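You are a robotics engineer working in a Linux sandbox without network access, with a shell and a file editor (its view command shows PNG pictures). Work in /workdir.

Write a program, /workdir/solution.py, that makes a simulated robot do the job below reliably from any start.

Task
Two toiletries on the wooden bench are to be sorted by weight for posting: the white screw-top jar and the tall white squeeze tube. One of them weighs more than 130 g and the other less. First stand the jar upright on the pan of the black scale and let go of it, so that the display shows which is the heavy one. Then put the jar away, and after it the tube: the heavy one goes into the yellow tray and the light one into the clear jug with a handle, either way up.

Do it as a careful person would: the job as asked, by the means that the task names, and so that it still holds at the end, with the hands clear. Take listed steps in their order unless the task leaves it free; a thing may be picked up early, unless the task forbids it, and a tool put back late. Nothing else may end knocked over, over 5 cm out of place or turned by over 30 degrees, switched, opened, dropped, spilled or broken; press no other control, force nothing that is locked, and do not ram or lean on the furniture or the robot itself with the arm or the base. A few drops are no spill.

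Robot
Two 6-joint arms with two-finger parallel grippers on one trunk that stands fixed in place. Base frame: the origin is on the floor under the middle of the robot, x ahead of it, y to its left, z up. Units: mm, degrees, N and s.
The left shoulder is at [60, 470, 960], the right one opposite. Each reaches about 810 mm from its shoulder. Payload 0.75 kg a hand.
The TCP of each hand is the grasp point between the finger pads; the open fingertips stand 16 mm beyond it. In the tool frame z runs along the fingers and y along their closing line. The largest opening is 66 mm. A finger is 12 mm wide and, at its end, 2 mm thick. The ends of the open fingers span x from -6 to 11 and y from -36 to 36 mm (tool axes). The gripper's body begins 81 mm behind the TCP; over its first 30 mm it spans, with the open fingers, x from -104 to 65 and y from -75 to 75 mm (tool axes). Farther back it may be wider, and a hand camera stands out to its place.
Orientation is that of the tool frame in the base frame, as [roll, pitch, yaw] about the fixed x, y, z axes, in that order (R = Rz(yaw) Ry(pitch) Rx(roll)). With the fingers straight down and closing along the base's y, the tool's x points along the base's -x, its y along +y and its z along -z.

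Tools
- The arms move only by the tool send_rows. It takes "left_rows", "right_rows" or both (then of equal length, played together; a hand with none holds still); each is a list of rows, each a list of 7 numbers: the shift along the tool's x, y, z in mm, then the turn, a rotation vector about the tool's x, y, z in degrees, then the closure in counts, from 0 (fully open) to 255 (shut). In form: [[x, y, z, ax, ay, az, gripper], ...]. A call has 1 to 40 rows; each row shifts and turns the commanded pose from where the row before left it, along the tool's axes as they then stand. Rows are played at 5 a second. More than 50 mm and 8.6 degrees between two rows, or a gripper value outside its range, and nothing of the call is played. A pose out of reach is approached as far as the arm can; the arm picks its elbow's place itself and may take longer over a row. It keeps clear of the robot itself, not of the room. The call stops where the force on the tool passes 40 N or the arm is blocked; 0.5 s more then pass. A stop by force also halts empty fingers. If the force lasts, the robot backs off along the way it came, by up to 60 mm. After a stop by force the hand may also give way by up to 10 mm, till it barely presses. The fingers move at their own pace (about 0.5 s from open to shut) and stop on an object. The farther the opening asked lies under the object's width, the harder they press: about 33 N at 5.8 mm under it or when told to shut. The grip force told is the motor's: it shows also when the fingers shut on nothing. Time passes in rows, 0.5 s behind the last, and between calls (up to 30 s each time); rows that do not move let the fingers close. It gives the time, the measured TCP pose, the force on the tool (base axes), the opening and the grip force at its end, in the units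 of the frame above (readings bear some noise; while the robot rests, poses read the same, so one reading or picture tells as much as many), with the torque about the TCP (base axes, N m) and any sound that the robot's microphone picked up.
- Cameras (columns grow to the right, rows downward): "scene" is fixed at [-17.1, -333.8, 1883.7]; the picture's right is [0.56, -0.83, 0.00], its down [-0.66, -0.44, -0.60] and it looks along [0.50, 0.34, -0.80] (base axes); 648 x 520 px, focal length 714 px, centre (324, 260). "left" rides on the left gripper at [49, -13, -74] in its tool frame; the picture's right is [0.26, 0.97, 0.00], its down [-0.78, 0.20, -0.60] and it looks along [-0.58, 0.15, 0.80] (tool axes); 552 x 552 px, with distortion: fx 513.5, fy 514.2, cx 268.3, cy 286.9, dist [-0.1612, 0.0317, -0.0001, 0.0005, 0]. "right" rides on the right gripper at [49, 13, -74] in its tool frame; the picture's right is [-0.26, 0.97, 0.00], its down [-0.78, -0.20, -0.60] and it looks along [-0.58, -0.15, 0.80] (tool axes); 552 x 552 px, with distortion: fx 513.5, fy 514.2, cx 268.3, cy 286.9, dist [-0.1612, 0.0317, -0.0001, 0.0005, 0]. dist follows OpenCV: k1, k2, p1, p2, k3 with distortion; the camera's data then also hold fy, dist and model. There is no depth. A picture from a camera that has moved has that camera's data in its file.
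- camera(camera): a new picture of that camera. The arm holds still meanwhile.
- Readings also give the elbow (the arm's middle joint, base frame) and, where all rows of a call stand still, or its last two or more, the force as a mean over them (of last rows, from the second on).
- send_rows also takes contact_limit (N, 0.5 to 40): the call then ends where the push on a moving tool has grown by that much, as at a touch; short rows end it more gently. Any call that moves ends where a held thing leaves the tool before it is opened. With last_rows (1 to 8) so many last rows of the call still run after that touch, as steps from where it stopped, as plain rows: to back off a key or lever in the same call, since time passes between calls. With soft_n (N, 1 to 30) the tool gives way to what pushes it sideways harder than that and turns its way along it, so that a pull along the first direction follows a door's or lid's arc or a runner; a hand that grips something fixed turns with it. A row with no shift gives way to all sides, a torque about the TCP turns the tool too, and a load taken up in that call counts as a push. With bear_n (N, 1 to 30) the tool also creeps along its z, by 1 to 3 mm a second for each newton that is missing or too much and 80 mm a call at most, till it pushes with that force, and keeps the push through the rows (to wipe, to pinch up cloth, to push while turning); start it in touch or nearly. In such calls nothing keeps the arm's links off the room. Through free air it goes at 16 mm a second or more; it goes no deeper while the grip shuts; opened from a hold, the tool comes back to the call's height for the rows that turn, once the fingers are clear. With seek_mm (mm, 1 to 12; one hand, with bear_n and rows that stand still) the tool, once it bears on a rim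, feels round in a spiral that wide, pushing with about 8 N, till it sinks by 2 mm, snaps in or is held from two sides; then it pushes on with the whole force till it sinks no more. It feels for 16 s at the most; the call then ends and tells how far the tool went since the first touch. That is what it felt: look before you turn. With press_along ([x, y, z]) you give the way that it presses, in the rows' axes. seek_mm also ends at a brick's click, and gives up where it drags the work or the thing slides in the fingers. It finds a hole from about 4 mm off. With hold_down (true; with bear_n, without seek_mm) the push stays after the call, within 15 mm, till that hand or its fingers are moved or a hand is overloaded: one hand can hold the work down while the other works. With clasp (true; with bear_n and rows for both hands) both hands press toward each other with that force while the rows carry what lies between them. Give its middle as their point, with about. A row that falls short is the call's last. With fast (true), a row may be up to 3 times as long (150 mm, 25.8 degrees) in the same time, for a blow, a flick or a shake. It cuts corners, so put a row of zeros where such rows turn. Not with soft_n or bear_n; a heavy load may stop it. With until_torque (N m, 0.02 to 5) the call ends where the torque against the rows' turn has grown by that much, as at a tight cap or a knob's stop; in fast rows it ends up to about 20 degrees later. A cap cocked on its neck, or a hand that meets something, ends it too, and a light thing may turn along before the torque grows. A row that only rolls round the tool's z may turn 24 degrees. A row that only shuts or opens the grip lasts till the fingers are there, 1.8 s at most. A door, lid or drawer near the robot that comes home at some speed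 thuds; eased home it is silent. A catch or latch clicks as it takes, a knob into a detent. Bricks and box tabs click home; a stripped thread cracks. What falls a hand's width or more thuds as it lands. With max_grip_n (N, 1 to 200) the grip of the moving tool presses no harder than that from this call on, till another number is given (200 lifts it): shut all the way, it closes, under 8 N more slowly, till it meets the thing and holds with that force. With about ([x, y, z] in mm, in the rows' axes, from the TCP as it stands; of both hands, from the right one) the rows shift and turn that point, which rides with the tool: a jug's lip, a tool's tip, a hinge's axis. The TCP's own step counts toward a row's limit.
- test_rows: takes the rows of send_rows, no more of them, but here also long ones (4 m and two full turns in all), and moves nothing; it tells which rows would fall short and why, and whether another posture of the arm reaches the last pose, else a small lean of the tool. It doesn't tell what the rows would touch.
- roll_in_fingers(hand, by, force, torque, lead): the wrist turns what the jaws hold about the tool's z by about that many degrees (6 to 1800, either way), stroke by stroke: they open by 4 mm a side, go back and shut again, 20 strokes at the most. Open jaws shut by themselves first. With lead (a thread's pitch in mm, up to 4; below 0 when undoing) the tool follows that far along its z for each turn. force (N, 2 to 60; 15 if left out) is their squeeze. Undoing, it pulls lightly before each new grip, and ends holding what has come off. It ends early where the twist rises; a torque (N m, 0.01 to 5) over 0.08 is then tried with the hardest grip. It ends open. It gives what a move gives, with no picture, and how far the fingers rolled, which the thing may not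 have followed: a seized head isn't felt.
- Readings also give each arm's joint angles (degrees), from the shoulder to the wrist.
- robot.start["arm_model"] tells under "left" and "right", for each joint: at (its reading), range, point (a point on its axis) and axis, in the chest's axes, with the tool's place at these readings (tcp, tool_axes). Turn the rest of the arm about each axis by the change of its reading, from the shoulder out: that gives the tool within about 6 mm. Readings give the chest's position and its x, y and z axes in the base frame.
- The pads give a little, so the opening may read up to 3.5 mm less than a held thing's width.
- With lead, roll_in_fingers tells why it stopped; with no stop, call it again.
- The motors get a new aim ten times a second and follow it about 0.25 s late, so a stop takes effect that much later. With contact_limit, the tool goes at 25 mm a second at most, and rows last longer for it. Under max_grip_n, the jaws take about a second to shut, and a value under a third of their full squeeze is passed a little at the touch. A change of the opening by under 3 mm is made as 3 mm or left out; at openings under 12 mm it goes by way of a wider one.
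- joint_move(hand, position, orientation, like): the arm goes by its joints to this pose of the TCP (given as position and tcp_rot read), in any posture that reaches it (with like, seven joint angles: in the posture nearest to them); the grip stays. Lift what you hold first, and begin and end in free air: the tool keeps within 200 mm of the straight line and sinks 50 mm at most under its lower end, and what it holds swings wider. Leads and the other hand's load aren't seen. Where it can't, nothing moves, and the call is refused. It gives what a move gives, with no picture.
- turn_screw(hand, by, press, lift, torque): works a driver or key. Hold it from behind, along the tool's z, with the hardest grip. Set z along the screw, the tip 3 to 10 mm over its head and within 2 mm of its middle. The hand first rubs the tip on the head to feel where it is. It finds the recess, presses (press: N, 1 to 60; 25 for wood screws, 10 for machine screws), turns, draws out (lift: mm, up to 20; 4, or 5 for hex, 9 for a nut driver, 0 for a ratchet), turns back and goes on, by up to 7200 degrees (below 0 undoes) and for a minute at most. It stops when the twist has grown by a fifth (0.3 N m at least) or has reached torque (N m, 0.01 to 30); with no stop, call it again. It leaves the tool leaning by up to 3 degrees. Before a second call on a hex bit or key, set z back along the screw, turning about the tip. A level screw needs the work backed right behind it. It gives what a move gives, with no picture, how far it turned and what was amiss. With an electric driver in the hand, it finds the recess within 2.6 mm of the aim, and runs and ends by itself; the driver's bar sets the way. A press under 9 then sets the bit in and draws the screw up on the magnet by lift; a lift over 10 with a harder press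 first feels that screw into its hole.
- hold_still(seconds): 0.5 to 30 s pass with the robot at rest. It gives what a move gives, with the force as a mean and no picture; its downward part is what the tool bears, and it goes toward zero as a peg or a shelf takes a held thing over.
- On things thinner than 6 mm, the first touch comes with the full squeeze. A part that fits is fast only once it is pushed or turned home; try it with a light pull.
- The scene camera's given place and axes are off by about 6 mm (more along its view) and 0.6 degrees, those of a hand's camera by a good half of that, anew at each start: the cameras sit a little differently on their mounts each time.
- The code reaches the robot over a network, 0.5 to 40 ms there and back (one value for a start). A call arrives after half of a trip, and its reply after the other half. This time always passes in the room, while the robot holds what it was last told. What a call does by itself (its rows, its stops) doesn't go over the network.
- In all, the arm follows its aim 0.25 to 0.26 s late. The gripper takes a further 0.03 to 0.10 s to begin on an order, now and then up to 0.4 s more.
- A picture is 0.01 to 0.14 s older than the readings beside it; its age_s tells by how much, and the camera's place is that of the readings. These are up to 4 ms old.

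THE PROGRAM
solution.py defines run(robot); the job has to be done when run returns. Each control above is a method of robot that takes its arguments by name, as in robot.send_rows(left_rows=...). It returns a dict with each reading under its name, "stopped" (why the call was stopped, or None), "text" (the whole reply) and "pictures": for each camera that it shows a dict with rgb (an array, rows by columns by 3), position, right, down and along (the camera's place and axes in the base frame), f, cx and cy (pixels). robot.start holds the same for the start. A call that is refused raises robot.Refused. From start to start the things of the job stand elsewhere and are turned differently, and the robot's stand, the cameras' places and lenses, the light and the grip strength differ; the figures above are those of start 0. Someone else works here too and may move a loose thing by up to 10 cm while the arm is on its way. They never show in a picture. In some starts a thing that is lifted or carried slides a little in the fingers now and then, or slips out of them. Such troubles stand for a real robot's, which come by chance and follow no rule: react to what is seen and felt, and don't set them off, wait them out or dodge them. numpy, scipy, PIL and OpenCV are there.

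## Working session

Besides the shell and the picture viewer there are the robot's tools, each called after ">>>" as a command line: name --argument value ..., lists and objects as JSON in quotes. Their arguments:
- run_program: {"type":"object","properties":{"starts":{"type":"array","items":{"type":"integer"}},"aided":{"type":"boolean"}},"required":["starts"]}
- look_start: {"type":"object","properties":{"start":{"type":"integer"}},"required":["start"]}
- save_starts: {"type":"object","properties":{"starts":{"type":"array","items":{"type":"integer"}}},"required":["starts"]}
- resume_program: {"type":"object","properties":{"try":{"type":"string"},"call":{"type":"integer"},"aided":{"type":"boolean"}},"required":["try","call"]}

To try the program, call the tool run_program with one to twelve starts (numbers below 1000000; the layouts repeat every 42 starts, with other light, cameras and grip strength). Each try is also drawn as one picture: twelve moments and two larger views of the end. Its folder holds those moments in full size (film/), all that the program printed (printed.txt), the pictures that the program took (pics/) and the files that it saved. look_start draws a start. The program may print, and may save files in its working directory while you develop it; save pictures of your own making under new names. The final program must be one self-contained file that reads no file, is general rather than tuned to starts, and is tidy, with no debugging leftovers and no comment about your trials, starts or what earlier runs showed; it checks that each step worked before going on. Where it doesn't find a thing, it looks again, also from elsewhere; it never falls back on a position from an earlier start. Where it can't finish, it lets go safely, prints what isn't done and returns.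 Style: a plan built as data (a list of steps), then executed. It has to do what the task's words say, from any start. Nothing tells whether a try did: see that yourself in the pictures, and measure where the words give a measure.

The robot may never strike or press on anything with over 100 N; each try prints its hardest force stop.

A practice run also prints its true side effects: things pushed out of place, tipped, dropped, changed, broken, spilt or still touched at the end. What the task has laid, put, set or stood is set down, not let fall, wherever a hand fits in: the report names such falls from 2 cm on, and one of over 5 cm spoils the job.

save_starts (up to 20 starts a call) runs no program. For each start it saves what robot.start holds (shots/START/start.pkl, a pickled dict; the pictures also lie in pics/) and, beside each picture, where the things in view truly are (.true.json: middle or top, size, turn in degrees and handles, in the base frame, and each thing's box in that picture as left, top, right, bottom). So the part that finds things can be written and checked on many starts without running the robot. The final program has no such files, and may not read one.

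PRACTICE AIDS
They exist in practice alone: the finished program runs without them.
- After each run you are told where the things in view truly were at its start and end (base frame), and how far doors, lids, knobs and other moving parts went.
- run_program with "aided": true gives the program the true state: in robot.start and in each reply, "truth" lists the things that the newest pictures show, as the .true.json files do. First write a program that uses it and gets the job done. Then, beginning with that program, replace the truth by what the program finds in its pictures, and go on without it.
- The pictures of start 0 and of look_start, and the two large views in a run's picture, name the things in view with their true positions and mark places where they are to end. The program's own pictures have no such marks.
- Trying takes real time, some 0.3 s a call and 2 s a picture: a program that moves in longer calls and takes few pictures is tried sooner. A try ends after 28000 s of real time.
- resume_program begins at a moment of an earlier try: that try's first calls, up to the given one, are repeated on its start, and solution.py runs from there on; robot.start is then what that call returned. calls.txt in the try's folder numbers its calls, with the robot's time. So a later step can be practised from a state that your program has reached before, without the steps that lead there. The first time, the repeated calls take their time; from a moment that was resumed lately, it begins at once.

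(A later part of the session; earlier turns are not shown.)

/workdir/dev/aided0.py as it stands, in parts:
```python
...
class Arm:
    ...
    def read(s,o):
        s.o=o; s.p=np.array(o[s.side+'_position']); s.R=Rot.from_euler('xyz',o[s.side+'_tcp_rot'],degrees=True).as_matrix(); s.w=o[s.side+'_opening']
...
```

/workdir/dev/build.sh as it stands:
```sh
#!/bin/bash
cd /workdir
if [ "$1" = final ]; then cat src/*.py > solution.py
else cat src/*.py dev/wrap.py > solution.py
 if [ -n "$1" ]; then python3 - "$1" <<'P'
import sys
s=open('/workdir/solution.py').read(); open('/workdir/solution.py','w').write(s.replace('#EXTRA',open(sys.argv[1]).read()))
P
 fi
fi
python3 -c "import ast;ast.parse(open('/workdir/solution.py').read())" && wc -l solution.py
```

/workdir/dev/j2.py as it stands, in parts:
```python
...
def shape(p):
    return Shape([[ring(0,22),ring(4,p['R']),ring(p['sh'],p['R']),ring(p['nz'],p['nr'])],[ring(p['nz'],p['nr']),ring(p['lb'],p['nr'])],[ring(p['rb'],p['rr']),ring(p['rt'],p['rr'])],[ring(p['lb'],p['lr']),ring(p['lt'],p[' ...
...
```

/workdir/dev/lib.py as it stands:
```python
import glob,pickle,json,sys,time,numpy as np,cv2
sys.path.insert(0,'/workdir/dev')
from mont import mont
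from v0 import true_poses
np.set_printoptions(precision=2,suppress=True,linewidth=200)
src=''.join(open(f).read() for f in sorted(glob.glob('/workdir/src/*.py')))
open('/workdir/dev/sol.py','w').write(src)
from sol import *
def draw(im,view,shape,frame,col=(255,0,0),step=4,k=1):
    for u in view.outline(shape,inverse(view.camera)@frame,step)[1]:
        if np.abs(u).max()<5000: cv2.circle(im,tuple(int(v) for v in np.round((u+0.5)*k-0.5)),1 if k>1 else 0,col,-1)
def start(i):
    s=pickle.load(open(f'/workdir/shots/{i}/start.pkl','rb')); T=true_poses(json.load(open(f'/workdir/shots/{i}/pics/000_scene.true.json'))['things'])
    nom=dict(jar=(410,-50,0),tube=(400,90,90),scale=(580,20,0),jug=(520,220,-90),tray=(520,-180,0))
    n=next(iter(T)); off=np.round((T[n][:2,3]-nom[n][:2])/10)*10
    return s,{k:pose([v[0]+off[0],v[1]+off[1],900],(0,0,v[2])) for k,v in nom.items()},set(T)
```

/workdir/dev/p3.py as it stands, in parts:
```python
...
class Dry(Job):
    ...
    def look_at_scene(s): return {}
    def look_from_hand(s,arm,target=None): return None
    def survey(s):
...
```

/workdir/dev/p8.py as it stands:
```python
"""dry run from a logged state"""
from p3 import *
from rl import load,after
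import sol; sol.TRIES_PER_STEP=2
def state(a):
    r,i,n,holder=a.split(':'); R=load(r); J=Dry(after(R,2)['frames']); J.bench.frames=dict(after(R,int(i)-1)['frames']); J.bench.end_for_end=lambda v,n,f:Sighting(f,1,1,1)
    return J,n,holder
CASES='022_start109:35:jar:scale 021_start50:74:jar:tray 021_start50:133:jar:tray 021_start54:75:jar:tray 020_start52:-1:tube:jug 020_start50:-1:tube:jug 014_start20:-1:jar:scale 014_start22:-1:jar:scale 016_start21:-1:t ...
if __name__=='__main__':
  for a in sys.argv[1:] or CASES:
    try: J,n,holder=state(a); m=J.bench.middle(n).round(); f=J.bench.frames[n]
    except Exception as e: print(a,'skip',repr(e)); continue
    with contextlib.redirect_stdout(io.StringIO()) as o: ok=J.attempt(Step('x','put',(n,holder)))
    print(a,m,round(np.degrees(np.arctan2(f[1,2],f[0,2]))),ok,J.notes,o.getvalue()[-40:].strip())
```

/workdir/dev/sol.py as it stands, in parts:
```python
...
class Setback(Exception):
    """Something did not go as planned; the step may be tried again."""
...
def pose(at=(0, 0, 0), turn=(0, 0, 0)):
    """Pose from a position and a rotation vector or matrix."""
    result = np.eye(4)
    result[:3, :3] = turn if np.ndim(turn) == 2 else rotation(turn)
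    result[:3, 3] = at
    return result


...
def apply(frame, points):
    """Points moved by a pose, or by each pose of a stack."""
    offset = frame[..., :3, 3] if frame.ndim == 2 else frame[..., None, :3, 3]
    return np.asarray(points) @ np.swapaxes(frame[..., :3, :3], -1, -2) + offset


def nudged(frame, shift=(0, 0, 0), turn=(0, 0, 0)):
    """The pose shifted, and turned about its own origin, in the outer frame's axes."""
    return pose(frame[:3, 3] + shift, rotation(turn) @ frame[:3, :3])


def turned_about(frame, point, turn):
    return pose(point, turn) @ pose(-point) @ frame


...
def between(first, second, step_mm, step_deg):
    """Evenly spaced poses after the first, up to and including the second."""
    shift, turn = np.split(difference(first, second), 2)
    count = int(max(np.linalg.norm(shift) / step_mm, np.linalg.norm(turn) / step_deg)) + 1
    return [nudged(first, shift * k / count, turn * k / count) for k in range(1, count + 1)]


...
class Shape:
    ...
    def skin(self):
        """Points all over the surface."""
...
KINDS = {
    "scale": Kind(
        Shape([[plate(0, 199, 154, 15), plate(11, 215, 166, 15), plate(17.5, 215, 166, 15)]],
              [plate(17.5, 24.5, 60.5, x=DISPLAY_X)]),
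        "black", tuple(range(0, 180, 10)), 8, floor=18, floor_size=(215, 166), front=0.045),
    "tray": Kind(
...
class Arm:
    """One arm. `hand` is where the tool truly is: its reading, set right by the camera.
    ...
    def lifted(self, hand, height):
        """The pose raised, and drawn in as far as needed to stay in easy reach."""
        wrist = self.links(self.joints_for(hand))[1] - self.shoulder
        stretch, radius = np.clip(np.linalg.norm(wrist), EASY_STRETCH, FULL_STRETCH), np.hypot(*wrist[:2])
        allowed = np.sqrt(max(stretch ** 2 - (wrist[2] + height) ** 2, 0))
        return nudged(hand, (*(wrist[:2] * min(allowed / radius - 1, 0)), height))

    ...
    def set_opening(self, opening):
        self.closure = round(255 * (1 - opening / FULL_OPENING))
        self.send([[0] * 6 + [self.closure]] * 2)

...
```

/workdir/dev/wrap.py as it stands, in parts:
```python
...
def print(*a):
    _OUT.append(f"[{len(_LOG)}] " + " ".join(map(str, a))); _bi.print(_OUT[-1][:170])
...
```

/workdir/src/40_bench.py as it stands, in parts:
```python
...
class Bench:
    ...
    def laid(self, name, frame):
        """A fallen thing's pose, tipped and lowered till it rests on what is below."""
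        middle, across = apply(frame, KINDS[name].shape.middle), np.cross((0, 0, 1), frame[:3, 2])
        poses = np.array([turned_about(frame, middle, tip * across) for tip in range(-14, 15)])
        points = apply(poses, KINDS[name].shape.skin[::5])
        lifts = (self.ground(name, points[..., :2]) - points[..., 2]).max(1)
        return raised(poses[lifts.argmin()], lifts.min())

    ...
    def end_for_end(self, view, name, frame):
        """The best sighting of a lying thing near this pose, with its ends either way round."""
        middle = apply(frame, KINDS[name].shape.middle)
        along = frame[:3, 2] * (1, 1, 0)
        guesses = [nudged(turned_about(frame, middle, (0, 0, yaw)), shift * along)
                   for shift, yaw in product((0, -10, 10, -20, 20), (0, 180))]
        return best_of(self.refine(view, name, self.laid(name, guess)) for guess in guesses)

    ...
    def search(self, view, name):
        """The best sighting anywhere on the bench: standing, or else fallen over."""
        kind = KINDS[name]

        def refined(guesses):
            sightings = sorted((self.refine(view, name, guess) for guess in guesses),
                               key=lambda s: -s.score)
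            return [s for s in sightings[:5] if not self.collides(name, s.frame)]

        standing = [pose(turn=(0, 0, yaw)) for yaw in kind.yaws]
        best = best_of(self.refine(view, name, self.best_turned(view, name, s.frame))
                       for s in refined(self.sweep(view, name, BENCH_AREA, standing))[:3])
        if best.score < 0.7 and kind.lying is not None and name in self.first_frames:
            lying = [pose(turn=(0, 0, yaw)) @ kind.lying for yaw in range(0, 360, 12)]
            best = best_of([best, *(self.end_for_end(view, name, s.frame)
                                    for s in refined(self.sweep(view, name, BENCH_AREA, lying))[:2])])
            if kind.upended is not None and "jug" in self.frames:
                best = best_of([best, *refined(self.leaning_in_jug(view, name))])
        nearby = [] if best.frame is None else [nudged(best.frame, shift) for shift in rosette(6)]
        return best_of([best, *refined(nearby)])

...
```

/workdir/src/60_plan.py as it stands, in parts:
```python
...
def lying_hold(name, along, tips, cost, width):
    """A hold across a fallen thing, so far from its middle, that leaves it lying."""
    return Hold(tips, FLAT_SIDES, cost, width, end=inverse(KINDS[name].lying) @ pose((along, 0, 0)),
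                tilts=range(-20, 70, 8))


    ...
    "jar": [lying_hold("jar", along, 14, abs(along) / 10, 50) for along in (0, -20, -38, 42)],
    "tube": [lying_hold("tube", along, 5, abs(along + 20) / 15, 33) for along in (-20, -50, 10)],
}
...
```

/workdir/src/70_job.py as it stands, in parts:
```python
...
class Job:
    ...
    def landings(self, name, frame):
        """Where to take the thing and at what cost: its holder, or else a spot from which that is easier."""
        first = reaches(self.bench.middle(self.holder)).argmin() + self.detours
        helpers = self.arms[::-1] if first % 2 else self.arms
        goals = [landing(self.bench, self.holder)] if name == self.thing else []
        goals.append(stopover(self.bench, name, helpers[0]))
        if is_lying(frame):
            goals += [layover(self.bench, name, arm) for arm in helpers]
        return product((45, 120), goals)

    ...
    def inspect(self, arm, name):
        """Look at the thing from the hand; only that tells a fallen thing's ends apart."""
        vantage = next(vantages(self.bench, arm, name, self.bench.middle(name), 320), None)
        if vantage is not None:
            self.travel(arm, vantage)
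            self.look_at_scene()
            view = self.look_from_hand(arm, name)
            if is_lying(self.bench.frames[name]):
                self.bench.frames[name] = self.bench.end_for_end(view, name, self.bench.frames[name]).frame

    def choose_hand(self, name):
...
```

```bash
cd /workdir && python3 - <<'E'
def sub(f,a,b):
    s=open(f).read(); assert s.count(a)==1,(f,a,s.count(a)); open(f,'w').write(s.replace(a,b))
f='src/40_bench.py'
sub(f,'''        middle, across = apply(frame, KINDS[name].shape.middle), np.cross((0, 0, 1), frame[:3, 2])
        poses = np.array([turned_about(frame, middle, tip * across) for tip in range(-14, 15)])
        points = apply(poses, KINDS[name].shape.skin[::5])
''','''        kind = KINDS[name]
        level = pose(apply(frame, kind.shape.middle), (0, 0, np.degrees(np.arctan2(frame[1, 2], frame[0, 2]))))
        poses = np.array([level @ pose(turn=(0, tip, 0)) @ pose(turn=kind.lying[:3, :3]) @ pose(-kind.shape.middle)
                          for tip in range(-14, 15)])
        points = apply(poses, kind.shape.skin[::5])
''')
sub('src/70_job.py','''                self.bench.frames[name] = self.bench.end_for_end(view, name, self.bench.frames[name]).frame
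''','''                sighting = self.bench.end_for_end(view, name, self.bench.frames[name])
                self.bench.frames[name] = self.bench.laid(name, sighting.frame)
''')
sub('src/60_plan.py','lying_hold("tube", along, 5,','lying_hold("tube", along, 6,')
E
dev/build.sh; cd dev; sed -i 's/^    def look_from_hand(s,arm,target=None): return None/    def look_from_hand(s,arm,target=None): return None/' p3.py; python3 p8.py;  time python3 p4.py tube 0 60 | cut -c1-120
```

```text
1880 solution.py
022_start109:35:jar:scale [496. -30. 925.] 3 True ['jl14c30', 'jl86c20'] 
021_start50:74:jar:tray [505. -92. 925.] -178 True ['jr93c14'] 
021_start50:133:jar:tray [ 609. -176.  925.] 12 False [] back at 'x': no hand can get at the jar
021_start54:75:jar:tray [ 522. -112.  925.] -148 True ['jr61c14'] 
020_start52:-1:tube:jug [396. 305. 908.] 110 True ['tl108c21'] 
020_start50:-1:tube:jug [495.  87. 908.] 170 False [] ack at 'x': no hand can get at the tube
014_start20:-1:jar:scale [438.  22. 925.] 84 True ['tl100c1', 'jl14c18', 'jl52c7'] 
014_start22:-1:jar:scale [457.  14. 925.] 89 True ['tl100c2', 'jl52c39'] 
016_start21:-1:tube:jug [437. -64. 908.] -75 True ['tr85c20', 'tl126c4'] 
016_start22:-1:tube:jug [389. 225. 908.] 99 True ['tl144c13'] 
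60 ok 59
58 False (0, -50) jug [429. 115.] 51 911 ['tr144c14'] ['the right arm finds no free way'] 2 3
real	1m5.042s
user	2m4.279s
sys	0m2.223s
```

```bash
cd /workdir && python3 - <<'E'
def sub(f,a,b):
    s=open(f).read(); assert s.count(a)==1,(f,a,s.count(a)); open(f,'w').write(s.replace(a,b))
sub('src/70_job.py',"        return product((45, 120), goals)","        return product((120,) if self.detours else (45, 120), goals)")
E
dev/build.sh; cd dev; python3 p4.py jar 0 4 17 28 34 44 9 10 22 25 | cut -c1-150; python3 p3.py 0 40
```

```text
1880 solution.py
9 ok 7
4 True (50, 0) scale [327. -62.] 92 925 ['jl52c33', 'jl52c17', 'jr86c7'] [] 0 13
17 True (0, -100) tray [533.  61.] 58 943 ['jr14c18', 'jr14c15', 'jr52c21'] [] 0 5
28 True (50, 0) scale [327.   3.] 95 925 ['jl52c25', 'jl52c17', 'jr86c7'] ['the left arm finds no free way'] 1 14
34 False (0, 0) scale [482. -75.] 351 937 ['jl14c30'] ['the left arm finds no free way'] 2 2
44 False (50, 0) scale [446.   2.] 89 925 ['tl100c1'] ['the left arm finds no free way'] 2 10
9 True (0, 0) tray [456.  58.] 91 936 ['tl100c10', 'jl14c16', 'jr52c15'] [] 0 11
10 True (0, -100) scale [408.  11.] 75 925 ['jr14c22', 'jr52c13'] [] 0 3
22 True (0, -100) scale [446. -18.] 92 925 ['jr14c25', 'jr52c13'] [] 0 3
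25 True (0, -50) tray [575. -13.] 0 943 ['jr14c20', 'jr52c22'] [] 0 2
40 ok 39
2 True (0, 50) scale [60. 22.] ['jl86c14', 'jl86c17', 'tl126c1'] 31 [] 0 5
12 False (50, 50) scale [ 56. -20.] ['jl86c31'] 30 ["'put the jar away': no hand can get at the jar"] 2 5
31 True (50, 50) tube [-23. -47.] ['jr52c20', 'jr86c14', 'tl126c2'] 30 [] 0 7
```

>>> run_program --starts '[109]' --aided false

```text
start 109: the program ran to its end; ended at 191 s after 129 calls; force stops 0; side effects: none; picture: runs/023_start109/film.png
truly, at the start (base frame, mm): vitamin jar middle [460.0, 0.0, 951.0], turned 90.0 degrees; dosing scale pan top [648.0, 70.0, 918.0], turned -90.0 degrees; pocket finds tray inside top [570.0, -130.0, 904.0], turned -180.0 degrees; hand cream tube middle [450.0, 140.0, 990.0], turned 90.0 degrees; measuring jug middle [570.0, 248.0, 963.0], turned 90.0 degrees; door key middle [390.0, 510.0, 901.0], turned 130.0 degrees; coin middle [390.0, 570.0, 901.0], turned 90.0 degrees; coat button middle [390.0, 640.0, 902.0], turned 90.0 degrees
truly, at the end (base frame, mm): vitamin jar middle [574.0, -128.0, 955.0], turned 105.0 degrees; dosing scale pan top [648.0, 70.0, 918.0], turned -90.0 degrees; pocket finds tray inside top [570.0, -130.0, 904.0], turned 180.0 degrees; hand cream tube middle [572.0, 269.0, 994.0], turned 160.0 degrees; measuring jug middle [570.0, 248.0, 963.0], turned 90.0 degrees; coat button middle [390.0, 640.0, 902.0], turned 90.0 degrees; coin middle [390.0, 570.0, 901.0], turned 90.0 degrees; door key middle [390.0, 510.0, 901.0], turned 130.0 degrees
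truly, parts that move: dosing scale tare button slides from 0 (shut) to 2 (open) mm: -0 at the start, -0 to -0 on the way, -0 at the end; sorting bench far right drawer slides from 0 (shut) to 336 (open) mm: 0 at the start, 0 to 0 on the way, 0 at the end; travel soap case lid turns from 0 (shut) to 120 (open) degrees: -0 at the start, -0 to -0 on the way, -0 at the end; mending chest ribbon drawer slides from 0 (shut) to 125 (open) mm: 0 at the start, 0 to 0 on the way, 0 at the end; mending chest elastic drawer slides from 0 (shut) to 125 (open) mm: 0 at the start, 0 to 0 on the way, 0 at the end; hand vacuum power button slides from 0 (shut) to 2 (open) mm: -0 at the start, -0 to -0 on the way, -0 at the end; sorting bench right drawer slides from 0 (shut) to 336 (open) mm: 0 at the start, 0 to 0 on the way, 0 at the end; ultraviolet steriliser lid turns from 0 (shut) to 100 (open) degrees: -0 at the start, -0 to -0 on the way, -0 at the end
[49] The jar weighs 161 g.
[129] Done: the jar is in the tray, the tube is in the jug
```

```bash
cd /workdir && cat > dev/x5.py <<'E'
# drop test: the held thing falls once from some centimetres, early in its first carry
_follow = Arm.follow
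_drops = []
def _slipping(self, hands, learn=True):
    names = [f.name for f in _tb.extract_stack()]
    rng = np.random.default_rng(int(self.robot.start["pictures"]["scene"]["rgb"].astype(int).sum()))
    if self.cargo and not _drops and "set_down" in names and "travel" in names:
        _drops.append(1)
        _follow(self, between(self.hand, nudged(self.lifted(self.hand, rng.uniform(30, 60)), (0, 0, 0), rng.normal(0, 7, 3)), 15, 3), False)
        print("DROP", self.cargo, (self.hand @ self.in_hand)[:3, 3].round())
        self.set_opening(min(66, self.opening + 16)); self.set_opening(0)
        raise Setback("test drop")
    return _follow(self, hands, learn)
Arm.follow = _slipping
PLAN = PLAN[:2]
E
dev/build.sh /workdir/dev/x5.py
```

```text
1895 solution.py
```

>>> run_program --starts '[20,21,22,23,25,26,29,41]' --aided true

```text
start 20: the program ran to its end; ended at 136 s after 81 calls; force stops 0; side effects: none; picture: runs/024_start20/film.png
truly, at the start (base frame, mm): vitamin jar middle [410.0, -50.0, 951.0], turned 90.0 degrees; dosing scale pan top [598.0, 20.0, 918.0], turned -90.0 degrees; pocket finds tray inside top [520.0, -180.0, 904.0], turned -180.0 degrees; hand cream tube middle [400.0, 90.0, 990.0], turned 90.0 degrees; measuring jug middle [520.0, 198.0, 963.0], turned 90.0 degrees; door key middle [340.0, 460.0, 901.0], turned 130.0 degrees; coin middle [340.0, 520.0, 901.0], turned 90.0 degrees; coat button middle [340.0, 590.0, 902.0], turned 90.0 degrees; sorting bench right drawer middle [499.0, 437.0, 781.0], slid to 0.0 (shut 0.0, open 336.0); pocket finds tray middle [520.0, -180.0, 920.0], turned -180.0 degrees; ultraviolet steriliser start button middle [662.0, 390.0, 918.0], slid to -0.0 (shut 0.0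, open 3.0); toothbrush middle [564.0, 732.0, 906.0], turned -158.0 degrees
truly, at the end (base frame, mm): vitamin jar middle [575.0, 15.0, 969.0], turned -94.0 degrees; dosing scale pan top [598.0, 20.0, 918.0], turned -90.0 degrees; pocket finds tray inside top [520.0, -180.0, 904.0], turned -180.0 degrees; hand cream tube middle [400.0, 90.0, 990.0], turned 90.0 degrees; measuring jug middle [520.0, 198.0, 963.0], turned 90.0 degrees; coat button middle [340.0, 590.0, 902.0], turned 90.0 degrees; coin middle [340.0, 520.0, 901.0], turned 90.0 degrees; clothes peg middle [328.0, 899.0, 905.0], turned 101.0 degrees; clothes peg jaw middle [338.0, 899.0, 905.0], turned to -0.0 degrees (shut 0.0, open 20.0); door key middle [340.0, 460.0, 901.0], turned 130.0 degrees; clothes peg middle [328.0, 999.0, 905.0], turned 95.0 degrees; clothes peg jaw middle [338.0, 999.0, 905.0], turned to -0.0 degrees (shut 0.0, open 20.0)
truly, parts that move: sorting bench right drawer slides from 0 (shut) to 336 (open) mm: 0 at the start, 0 to 0 on the way, 0 at the end; ultraviolet steriliser start button slides from 0 (shut) to 3 (open) mm: -0 at the start, -0 to -0 on the way, -0 at the end; clothes peg jaw turns from 0 (shut) to 20 (open) degrees: -0 at the start, -0 to -0 on the way, -0 at the end; clothes peg jaw turns from 0 (shut) to 20 (open) degrees: -0 at the start, -0 to -0 on the way, -0 at the end; clothes peg jaw turns from 0 (shut) to 20 (open) degrees: -0 at the start, -0 to -0 on the way, -0 at the end; dosing scale tare button slides from 0 (shut) to 2 (open) mm: -0 at the start, -0 to -0 on the way, -0 at the end; sorting bench far right drawer slides from 0 (shut) to 336 (open) mm: 0 at the start, 0 to 0 on the way, 0 at the end; travel soap case lid turns from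 0 (shut) to 120 (open) degrees: -0 at the start, -0 to -0 on the way, -0 at the end
[19] DROP jar [416. -40. 980.]
[21] Setback at 'stand the jar on the scale': test drop
[49] Setback at 'stand the jar on the scale': the jar slid in the fingers
[81] Done:

start 21: the program ran to its end; ended at 79 s after 58 calls; force stops 0; side effects: none; picture: runs/024_start21/film.png
truly, at the start (base frame, mm): vitamin jar middle [410.0, -100.0, 951.0], turned 90.0 degrees; dosing scale pan top [598.0, -30.0, 918.0], turned -90.0 degrees; pocket finds tray inside top [520.0, -230.0, 904.0], turned -180.0 degrees; hand cream tube middle [400.0, 40.0, 990.0], turned 90.0 degrees; measuring jug middle [520.0, 148.0, 963.0], turned 90.0 degrees; coin middle [340.0, 470.0, 901.0], turned 90.0 degrees; door key middle [340.0, 410.0, 901.0], turned 130.0 degrees; coat button middle [340.0, 540.0, 902.0], turned 90.0 degrees; pocket finds tray middle [520.0, -230.0, 920.0], turned -180.0 degrees; vitamin jar lid middle [410.0, -100.0, 998.0], turned 90.0 degrees; toothbrush middle [564.0, 682.0, 906.0], turned -158.0 degrees; sorting bench right drawer middle [499.0, 387.0, 781.0], slid to 0.0 (shut 0.0, open 336.0)
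truly, at the end (base frame, mm): vitamin jar middle [577.0, -39.0, 969.0], turned 71.0 degrees; dosing scale pan top [598.0, -30.0, 918.0], turned -90.0 degrees; pocket finds tray inside top [520.0, -230.0, 904.0], turned -180.0 degrees; hand cream tube middle [400.0, 40.0, 990.0], turned 90.0 degrees; measuring jug middle [520.0, 148.0, 963.0], turned 90.0 degrees; clothes peg jaw middle [338.0, 849.0, 905.0], turned to -0.0 degrees (shut 0.0, open 20.0); coat button middle [340.0, 540.0, 902.0], turned 90.0 degrees; coin middle [340.0, 470.0, 901.0], turned 90.0 degrees; clothes peg jaw middle [338.0, 949.0, 905.0], turned to -0.0 degrees (shut 0.0, open 20.0); door key middle [340.0, 410.0, 901.0], turned 130.0 degrees
truly, parts that move: sorting bench right drawer slides from 0 (shut) to 336 (open) mm: 0 at the start, 0 to 0 on the way, 0 at the end; clothes peg jaw turns from 0 (shut) to 20 (open) degrees: -0 at the start, -0 to -0 on the way, -0 at the end; clothes peg jaw turns from 0 (shut) to 20 (open) degrees: -0 at the start, -0 to -0 on the way, -0 at the end; dosing scale tare button slides from 0 (shut) to 2 (open) mm: -0 at the start, -0 to -0 on the way, -0 at the end; sorting bench far right drawer slides from 0 (shut) to 336 (open) mm: 0 at the start, 0 to 0 on the way, 0 at the end; travel soap case lid turns from 0 (shut) to 120 (open) degrees: -0 at the start, -0 to -0 on the way, -0 at the end; clothes peg jaw turns from 0 (shut) to 20 (open) degrees: -0 at the start, -0 to -0 on the way, -0 at the end; mending chest elastic drawer slides from 0 (shut) to 125 (open) mm: 0 at the start, 0 to 0 on the way, 0 at the end
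[20] DROP jar [ 397. -109.  994.]
[22] Setback at 'stand the jar on the scale': test drop
[58] Done:

start 22: the program ran to its end; ended at 223 s after 132 calls; force stops 0; side effects: none; picture: runs/024_start22/film.png
truly, at the start (base frame, mm): vitamin jar middle [410.0, -50.0, 951.0], turned 90.0 degrees; dosing scale pan top [598.0, 20.0, 918.0], turned -90.0 degrees; pocket finds tray inside top [520.0, -180.0, 904.0], turned -180.0 degrees; hand cream tube middle [400.0, 90.0, 990.0], turned 90.0 degrees; measuring jug middle [520.0, 198.0, 963.0], turned 90.0 degrees; door key middle [340.0, 460.0, 901.0], turned 130.0 degrees; coin middle [340.0, 520.0, 901.0], turned 90.0 degrees; coat button middle [340.0, 590.0, 902.0], turned 90.0 degrees; sorting bench right drawer middle [499.0, 437.0, 781.0], slid to 0.0 (shut 0.0, open 336.0); ultraviolet steriliser start button middle [662.0, 390.0, 918.0], slid to -0.0 (shut 0.0, open 3.0); pocket finds tray middle [520.0, -180.0, 920.0], turned -180.0 degrees; toothbrush middle [564.0, 732.0, 906.0], turned -158.0 degrees
truly, at the end (base frame, mm): vitamin jar middle [578.0, -2.0, 969.0], turned 145.0 degrees; pocket finds tray inside top [527.0, -203.0, 904.0], turned -175.0 degrees; hand cream tube middle [400.0, 90.0, 990.0], turned 90.0 degrees; measuring jug middle [520.0, 198.0, 963.0], turned 90.0 degrees; coat button middle [340.0, 590.0, 902.0], turned 90.0 degrees; coin middle [340.0, 520.0, 901.0], turned 90.0 degrees; clothes peg middle [328.0, 899.0, 905.0], turned 101.0 degrees; clothes peg jaw middle [338.0, 899.0, 905.0], turned to -0.0 degrees (shut 0.0, open 20.0); door key middle [340.0, 460.0, 901.0], turned 130.0 degrees; clothes peg middle [328.0, 999.0, 905.0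], turned 95.0 degrees; clothes peg jaw middle [338.0, 999.0, 905.0], turned to -0.0 degrees (shut 0.0, open 20.0)
truly, parts that move: sorting bench right drawer slides from 0 (shut) to 336 (open) mm: 0 at the start, 0 to 0 on the way, 0 at the end; ultraviolet steriliser start button slides from 0 (shut) to 3 (open) mm: -0 at the start, -0 to -0 on the way, -0 at the end; clothes peg jaw turns from 0 (shut) to 20 (open) degrees: -0 at the start, -0 to -0 on the way, -0 at the end; clothes peg jaw turns from 0 (shut) to 20 (open) degrees: -0 at the start, -0 to -0 on the way, -0 at the end; dosing scale tare button slides from 0 (shut) to 2 (open) mm: -0 at the start, -0 to -0 on the way, -0 at the end; clothes peg jaw turns from 0 (shut) to 20 (open) degrees: -0 at the start, -0 to -0 on the way, -0 at the end; sorting bench far right drawer slides from 0 (shut) to 336 (open) mm: 0 at the start, 0 to 0 on the way, 0 at the end; travel soap case lid turns from 0 (shut) to 120 (open) degrees: -0 at the start, -0 to -0 on the way, -0 at the end
[27] Setback at 'stand the jar on the scale': the jar slid in the fingers
[45] DROP jar [428. -41. 990.]
[47] Setback at 'stand the jar on the scale': test drop
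[62] Setback at 'stand the jar on the scale': the jar is not in front of the hand
[132] Done:

start 23: the program ran to its end; ended at 98 s after 61 calls; force stops 0; side effects: none; picture: runs/024_start23/film.png
truly, at the start (base frame, mm): vitamin jar middle [410.0, 0.0, 951.0], turned 90.0 degrees; dosing scale pan top [598.0, 70.0, 918.0], turned -90.0 degrees; pocket finds tray inside top [520.0, -130.0, 904.0], turned -180.0 degrees; hand cream tube middle [400.0, 140.0, 990.0], turned 90.0 degrees; measuring jug middle [520.0, 248.0, 963.0], turned 90.0 degrees; door key middle [340.0, 510.0, 901.0], turned 130.0 degrees; coin middle [340.0, 570.0, 901.0], turned 90.0 degrees; coat button middle [340.0, 640.0, 902.0], turned 90.0 degrees; sorting bench right drawer middle [499.0, 487.0, 781.0], slid to 0.0 (shut 0.0, open 336.0); ultraviolet steriliser start button middle [662.0, 440.0, 918.0], slid to -0.0 (shut 0.0, open 3.0)
truly, at the end (base frame, mm): vitamin jar middle [564.0, 34.0, 969.0], turned 84.0 degrees; dosing scale pan top [598.0, 70.0, 918.0], turned -90.0 degrees; pocket finds tray inside top [520.0, -130.0, 904.0], turned -180.0 degrees; hand cream tube middle [400.0, 140.0, 990.0], turned 90.0 degrees; measuring jug middle [520.0, 248.0, 963.0], turned 90.0 degrees; coat button middle [340.0, 640.0, 902.0], turned 90.0 degrees; coin middle [340.0, 570.0, 901.0], turned 90.0 degrees; door key middle [340.0, 510.0, 901.0], turned 130.0 degrees
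truly, parts that move: sorting bench right drawer slides from 0 (shut) to 336 (open) mm: 0 at the start, 0 to 0 on the way, 0 at the end; ultraviolet steriliser start button slides from 0 (shut) to 3 (open) mm: -0 at the start, -0 to -0 on the way, -0 at the end; dosing scale tare button slides from 0 (shut) to 2 (open) mm: -0 at the start, -0 to -0 on the way, -0 at the end; sorting bench far right drawer slides from 0 (shut) to 336 (open) mm: 0 at the start, 0 to 0 on the way, 0 at the end; travel soap case lid turns from 0 (shut) to 120 (open) degrees: -0 at the start, -0 to -0 on the way, -0 at the end; hand vacuum power button slides from 0 (shut) to 2 (open) mm: -0 at the start, -0 to -0 on the way, -0 at the end
[21] DROP jar [410. -10. 980.]
[23] Setback at 'stand the jar on the scale': test drop
[61] Done:

start 25: the program ran to its end; ended at 126 s after 64 calls; force stops 0; side effects: none; picture: runs/024_start25/film.png
truly, at the start (base frame, mm): vitamin jar middle [460.0, 0.0, 951.0], turned 90.0 degrees; dosing scale pan top [648.0, 70.0, 918.0], turned -90.0 degrees; pocket finds tray inside top [570.0, -130.0, 904.0], turned -180.0 degrees; hand cream tube middle [450.0, 140.0, 990.0], turned 90.0 degrees; measuring jug middle [570.0, 248.0, 963.0], turned 90.0 degrees; vitamin jar lid middle [460.0, 0.0, 998.0], turned 90.0 degrees; dosing scale tare button middle [544.0, 15.0, 919.0], slid to -0.0 (shut 0.0, open 2.0)
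truly, at the end (base frame, mm): vitamin jar middle [613.0, 38.0, 969.0], turned 140.0 degrees; pocket finds tray inside top [570.0, -130.0, 904.0], turned -180.0 degrees; hand cream tube middle [450.0, 140.0, 990.0], turned 90.0 degrees; measuring jug middle [570.0, 248.0, 963.0], turned 90.0 degrees; coat button middle [390.0, 640.0, 902.0], turned 90.0 degrees; coin middle [390.0, 570.0, 901.0], turned 90.0 degrees; door key middle [390.0, 510.0, 901.0], turned 130.0 degrees; clothes peg middle [378.0, 949.0, 905.0], turned 101.0 degrees; clothes peg jaw middle [388.0, 949.0, 905.0], turned to -0.0 degrees (shut 0.0, open 20.0)
truly, parts that move: dosing scale tare button slides from 0 (shut) to 2 (open) mm: -0 at the start, -0 to -0 on the way, -0 at the end; clothes peg jaw turns from 0 (shut) to 20 (open) degrees: -0 at the start, -0 to -0 on the way, -0 at the end; sorting bench far right drawer slides from 0 (shut) to 336 (open) mm: 0 at the start, 0 to 0 on the way, 0 at the end; travel soap case lid turns from 0 (shut) to 120 (open) degrees: -0 at the start, -0 to -0 on the way, -0 at the end; mending chest elastic drawer slides from 0 (shut) to 125 (open) mm: 0 at the start, 0 to 0 on the way, 0 at the end; mending chest ribbon drawer slides from 0 (shut) to 125 (open) mm: 0 at the start, 0 to 0 on the way, 0 at the end
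[25] DROP jar [484.  -1. 973.]
[27] Setback at 'stand the jar on the scale': test drop
[64] Done:

start 26: the program ran to its end; ended at 189 s after 102 calls; force stops 0; side effects: hand cream on the floor; picture: runs/024_start26/film.png
truly, at the start (base frame, mm): vitamin jar middle [410.0, -50.0, 951.0], turned 90.0 degrees; dosing scale pan top [598.0, 20.0, 918.0], turned -90.0 degrees; pocket finds tray inside top [520.0, -180.0, 904.0], turned -180.0 degrees; hand cream tube middle [400.0, 90.0, 990.0], turned 90.0 degrees; measuring jug middle [520.0, 198.0, 963.0], turned 90.0 degrees; door key middle [340.0, 460.0, 901.0], turned 130.0 degrees; coin middle [340.0, 520.0, 901.0], turned 90.0 degrees; coat button middle [340.0, 590.0, 902.0], turned 90.0 degrees; sorting bench right drawer middle [499.0, 437.0, 781.0], slid to 0.0 (shut 0.0, open 336.0); pocket finds tray middle [520.0, -180.0, 920.0], turned -180.0 degrees; ultraviolet steriliser start button middle [662.0, 390.0, 918.0], slid to -0.0 (shut 0.0, open 3.0); toothbrush middle [564.0, 732.0, 906.0], turned -158.0 degrees
truly, at the end (base frame, mm): vitamin jar middle [475.0, -107.0, 925.0], turned 110.0 degrees; dosing scale pan top [598.0, 20.0, 918.0], turned -90.0 degrees; pocket finds tray inside top [534.0, -188.0, 904.0], turned -160.0 degrees; measuring jug middle [520.0, 198.0, 963.0], turned 90.0 degrees; coat button middle [340.0, 590.0, 902.0], turned 90.0 degrees; coin middle [340.0, 520.0, 901.0], turned 90.0 degrees; door key middle [340.0, 460.0, 901.0], turned 130.0 degrees
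truly, parts that move: sorting bench right drawer slides from 0 (shut) to 336 (open) mm: 0 at the start, 0 to 0 on the way, 0 at the end; ultraviolet steriliser start button slides from 0 (shut) to 3 (open) mm: -0 at the start, -0 to -0 on the way, -0 at the end; dosing scale tare button slides from 0 (shut) to 2 (open) mm: -0 at the start, -0 to -0 on the way, -0 at the end; sorting bench far right drawer slides from 0 (shut) to 336 (open) mm: 0 at the start, 0 to 0 on the way, 0 at the end; travel soap case lid turns from 0 (shut) to 120 (open) degrees: -0 at the start, -0 to -0 on the way, -0 at the end
[19] DROP jar [408. -61. 989.]
[21] Setback at 'stand the jar on the scale': test drop
[29] Setback at 'stand the jar on the scale': no hand can get at the jar
[50] Setback at 'stand the jar on the scale': something on the bench was moved
[57] Setback at 'stand the jar on the scale': something on the bench was moved
[64] Setback at 'stand the jar on the scale': something on the bench was moved
[71] Setback at 'stand the jar on the scale': something on the bench was moved
[78] Setback at 'stand the jar on the scale': something on the bench was moved
[85] Setback at 'stand the jar on the scale': something on the bench was moved
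[102] Not done: stand the jar on the scale

start 29: the program ran to its end; ended at 104 s after 58 calls; force stops 0; side effects: none; picture: runs/024_start29/film.png
truly, at the start (base frame, mm): vitamin jar middle [460.0, 0.0, 951.0], turned 90.0 degrees; dosing scale pan top [648.0, 70.0, 918.0], turned -90.0 degrees; pocket finds tray inside top [570.0, -130.0, 904.0], turned -180.0 degrees; hand cream tube middle [450.0, 140.0, 990.0], turned 90.0 degrees; measuring jug middle [570.0, 248.0, 963.0], turned 90.0 degrees; vitamin jar lid middle [460.0, 0.0, 998.0], turned 90.0 degrees; dosing scale tare button middle [544.0, 15.0, 919.0], slid to -0.0 (shut 0.0, open 2.0)
truly, at the end (base frame, mm): vitamin jar middle [606.0, 47.0, 969.0], turned 40.0 degrees; dosing scale pan top [648.0, 70.0, 918.0], turned -90.0 degrees; pocket finds tray inside top [570.0, -130.0, 904.0], turned -180.0 degrees; hand cream tube middle [454.0, 258.0, 910.0], turned 6.0 degrees; measuring jug middle [570.0, 248.0, 963.0], turned 90.0 degrees; coat button middle [390.0, 640.0, 902.0], turned 90.0 degrees; coin middle [390.0, 570.0, 901.0], turned 90.0 degrees; door key middle [390.0, 510.0, 901.0], turned 130.0 degrees; clothes peg jaw middle [388.0, 949.0, 905.0], turned to -0.0 degrees (shut 0.0, open 20.0)
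truly, parts that move: dosing scale tare button slides from 0 (shut) to 2 (open) mm: -0 at the start, -0 to -0 on the way, -0 at the end; clothes peg jaw turns from 0 (shut) to 20 (open) degrees: -0 at the start, -0 to -0 on the way, -0 at the end; sorting bench far right drawer slides from 0 (shut) to 336 (open) mm: 0 at the start, 0 to 0 on the way, 0 at the end; travel soap case lid turns from 0 (shut) to 120 (open) degrees: -0 at the start, -0 to -0 on the way, -0 at the end; mending chest elastic drawer slides from 0 (shut) to 125 (open) mm: 0 at the start, 0 to 0 on the way, 0 at the end; mending chest ribbon drawer slides from 0 (shut) to 125 (open) mm: 0 at the start, 0 to 0 on the way, 0 at the end; mending chest pegs drawer slides from 0 (shut) to 125 (open) mm: 0 at the start, 0 to 0 on the way, 0 at the end; mending chest spare soap drawer slides from 0 (shut) to 125 (open) mm: 0 at the start, 0 to 0 on the way, 0 at the end
[20] DROP jar [446.  35. 969.]
[22] Setback at 'stand the jar on the scale': test drop
[58] Done:

start 41: the program ran to its end; ended at 100 s after 59 calls; force stops 0; side effects: none; picture: runs/024_start41/film.png
truly, at the start (base frame, mm): vitamin jar middle [460.0, 0.0, 951.0], turned 90.0 degrees; dosing scale pan top [648.0, 70.0, 918.0], turned -90.0 degrees; pocket finds tray inside top [570.0, -130.0, 904.0], turned -180.0 degrees; hand cream tube middle [450.0, 140.0, 990.0], turned 90.0 degrees; measuring jug middle [570.0, 248.0, 963.0], turned 90.0 degrees; door key middle [390.0, 510.0, 901.0], turned 130.0 degrees; coin middle [390.0, 570.0, 901.0], turned 90.0 degrees; coat button middle [390.0, 640.0, 902.0], turned 90.0 degrees
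truly, at the end (base frame, mm): vitamin jar middle [612.0, 33.0, 969.0], turned 140.0 degrees; dosing scale pan top [648.0, 70.0, 918.0], turned -90.0 degrees; pocket finds tray inside top [570.0, -130.0, 904.0], turned -180.0 degrees; hand cream tube middle [450.0, 140.0, 990.0], turned 90.0 degrees; measuring jug middle [570.0, 248.0, 963.0], turned 90.0 degrees; coat button middle [390.0, 640.0, 902.0], turned 90.0 degrees; coin middle [390.0, 570.0, 901.0], turned 90.0 degrees; door key middle [390.0, 510.0, 901.0], turned 130.0 degrees
truly, parts that move: dosing scale tare button slides from 0 (shut) to 2 (open) mm: -0 at the start, -0 to -0 on the way, -0 at the end; sorting bench far right drawer slides from 0 (shut) to 336 (open) mm: 0 at the start, 0 to 0 on the way, 0 at the end; travel soap case lid turns from 0 (shut) to 120 (open) degrees: -0 at the start, -0 to -0 on the way, -0 at the end; mending chest ribbon drawer slides from 0 (shut) to 125 (open) mm: 0 at the start, 0 to 0 on the way, 0 at the end; mending chest spare soap drawer slides from 0 (shut) to 125 (open) mm: 0 at the start, 0 to 0 on the way, 0 at the end; mending chest elastic drawer slides from 0 (shut) to 125 (open) mm: 0 at the start, 0 to 0 on the way, 0 at the end
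[20] DROP jar [464.  -8. 977.]
[22] Setback at 'stand the jar on the scale': test drop
[59] Done:
```

```bash
cd /workdir/dev && python3 rl.py 024_start26 b 24 58 | cut -c1-110; echo; python3 rl.py 024_start29 b 20 30 | cut -c1-110
```

```text
24 r release/withdraw/set_opening 2 t37 [ 316  -63 1109] F13 w66.0 
25 r park/travel/_slipping/follow 29 t43 [ 159 -686 1154] F7 w66.0 
26 scene  
27 r inspect/travel/_slipping/follow 28 t51 [ 292  -68 1083] F23 w66.0 
28 scene  
29 right [ 289.  -68. 1082.] 
30 r park/travel/_slipping/follow 28 t60 [ 159 -685 1154] F16 w66.0 
31 scene  
32 r inspect/travel/_slipping/follow 24 t65 [ 310 -127 1111] F20 w66.0 
33 scene  
34 right [ 309. -126. 1107.] 
35 r pick/travel/_slipping/follow 6 t69 [ 413 -114 1025] F12 w66.0 
36 scene  
37 right [ 414. -115. 1023.] 
38 r pick/go_straight/_slipping/follow 4 t70 [ 423 -116  986] F9 w66.0 
39 r pick/go_straight/_slipping/follow 1 t71 [ 421 -119  978] F5 w66.0 
40 right [ 421. -119.  979.] 
41 r pick/go_straight/_slipping/follow 6 t73 [ 425 -119  931] F8 w66.0 
42 right [ 425. -119.  931.] 
43 r pick/grip_and_lift/grip/set_opening 2 t79 [ 425 -119  931] F11 w51.5 
44 r grip_and_lift/go_straight/_slipping/follow 4 t80 [ 423 -123  952] F12 w51.5 
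45 scene  
46 right [ 425. -123.  953.] 
47 r set_down/travel/_slipping/follow 36 t90 [395 -72 959] F3 w51.5 
48 r set_down/go_straight/_slipping/follow 1 t91 [392 -69 958] F2 w51.5 
49 scene   inside->[388  48 932] tNone
50 right [394. -70. 957.] 
51 r go_straight/_slipping/follow 4 t95 [383 -78 988] F20 w51.5 
52 scene  
53 right [385. -78. 989.] 
54 r set_down/travel/_slipping/follow 31 t105 [ 411 -197  957] F4 w51.5 
55 r set_down/go_straight/_slipping/follow 1 t106 [ 410 -197  956] F6 w51.5 
56 scene  
57 right [ 408. -199.  952.] 
58 r go_straight/_slipping/follow 4 t110 [ 407 -200  981] F13 w51.5 

20 r set_down/travel/_slipping/follow 7 t40 [ 453    5 1054] F24 w40.8 
21 r set_down/travel/_slipping/set_opening 2 t41 [ 453    5 1058] F12 w56.8 
22 r set_down/travel/_slipping/set_opening 2 t42 [ 453    5 1059] F13 w0.0 
23 r release/set_opening 2 t44 [ 453    4 1058] F8 w26.0 
24 r withdraw/go_straight/_slipping/follow 8 t46 [ 365   -8 1114] F20 w26.0 
25 r release/withdraw/set_opening 2 t47 [ 364   -9 1114] F15 w66.0 
26 r park/travel/_slipping/follow 32 t54 [ 154 -686 1158] F14 w66.0 
27 scene  
28 l inspect/travel/_slipping/follow 20 t61 [ 318  169 1083] F13 w66.0 
29 scene  
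30 left [ 316.  175. 1081.] 
```

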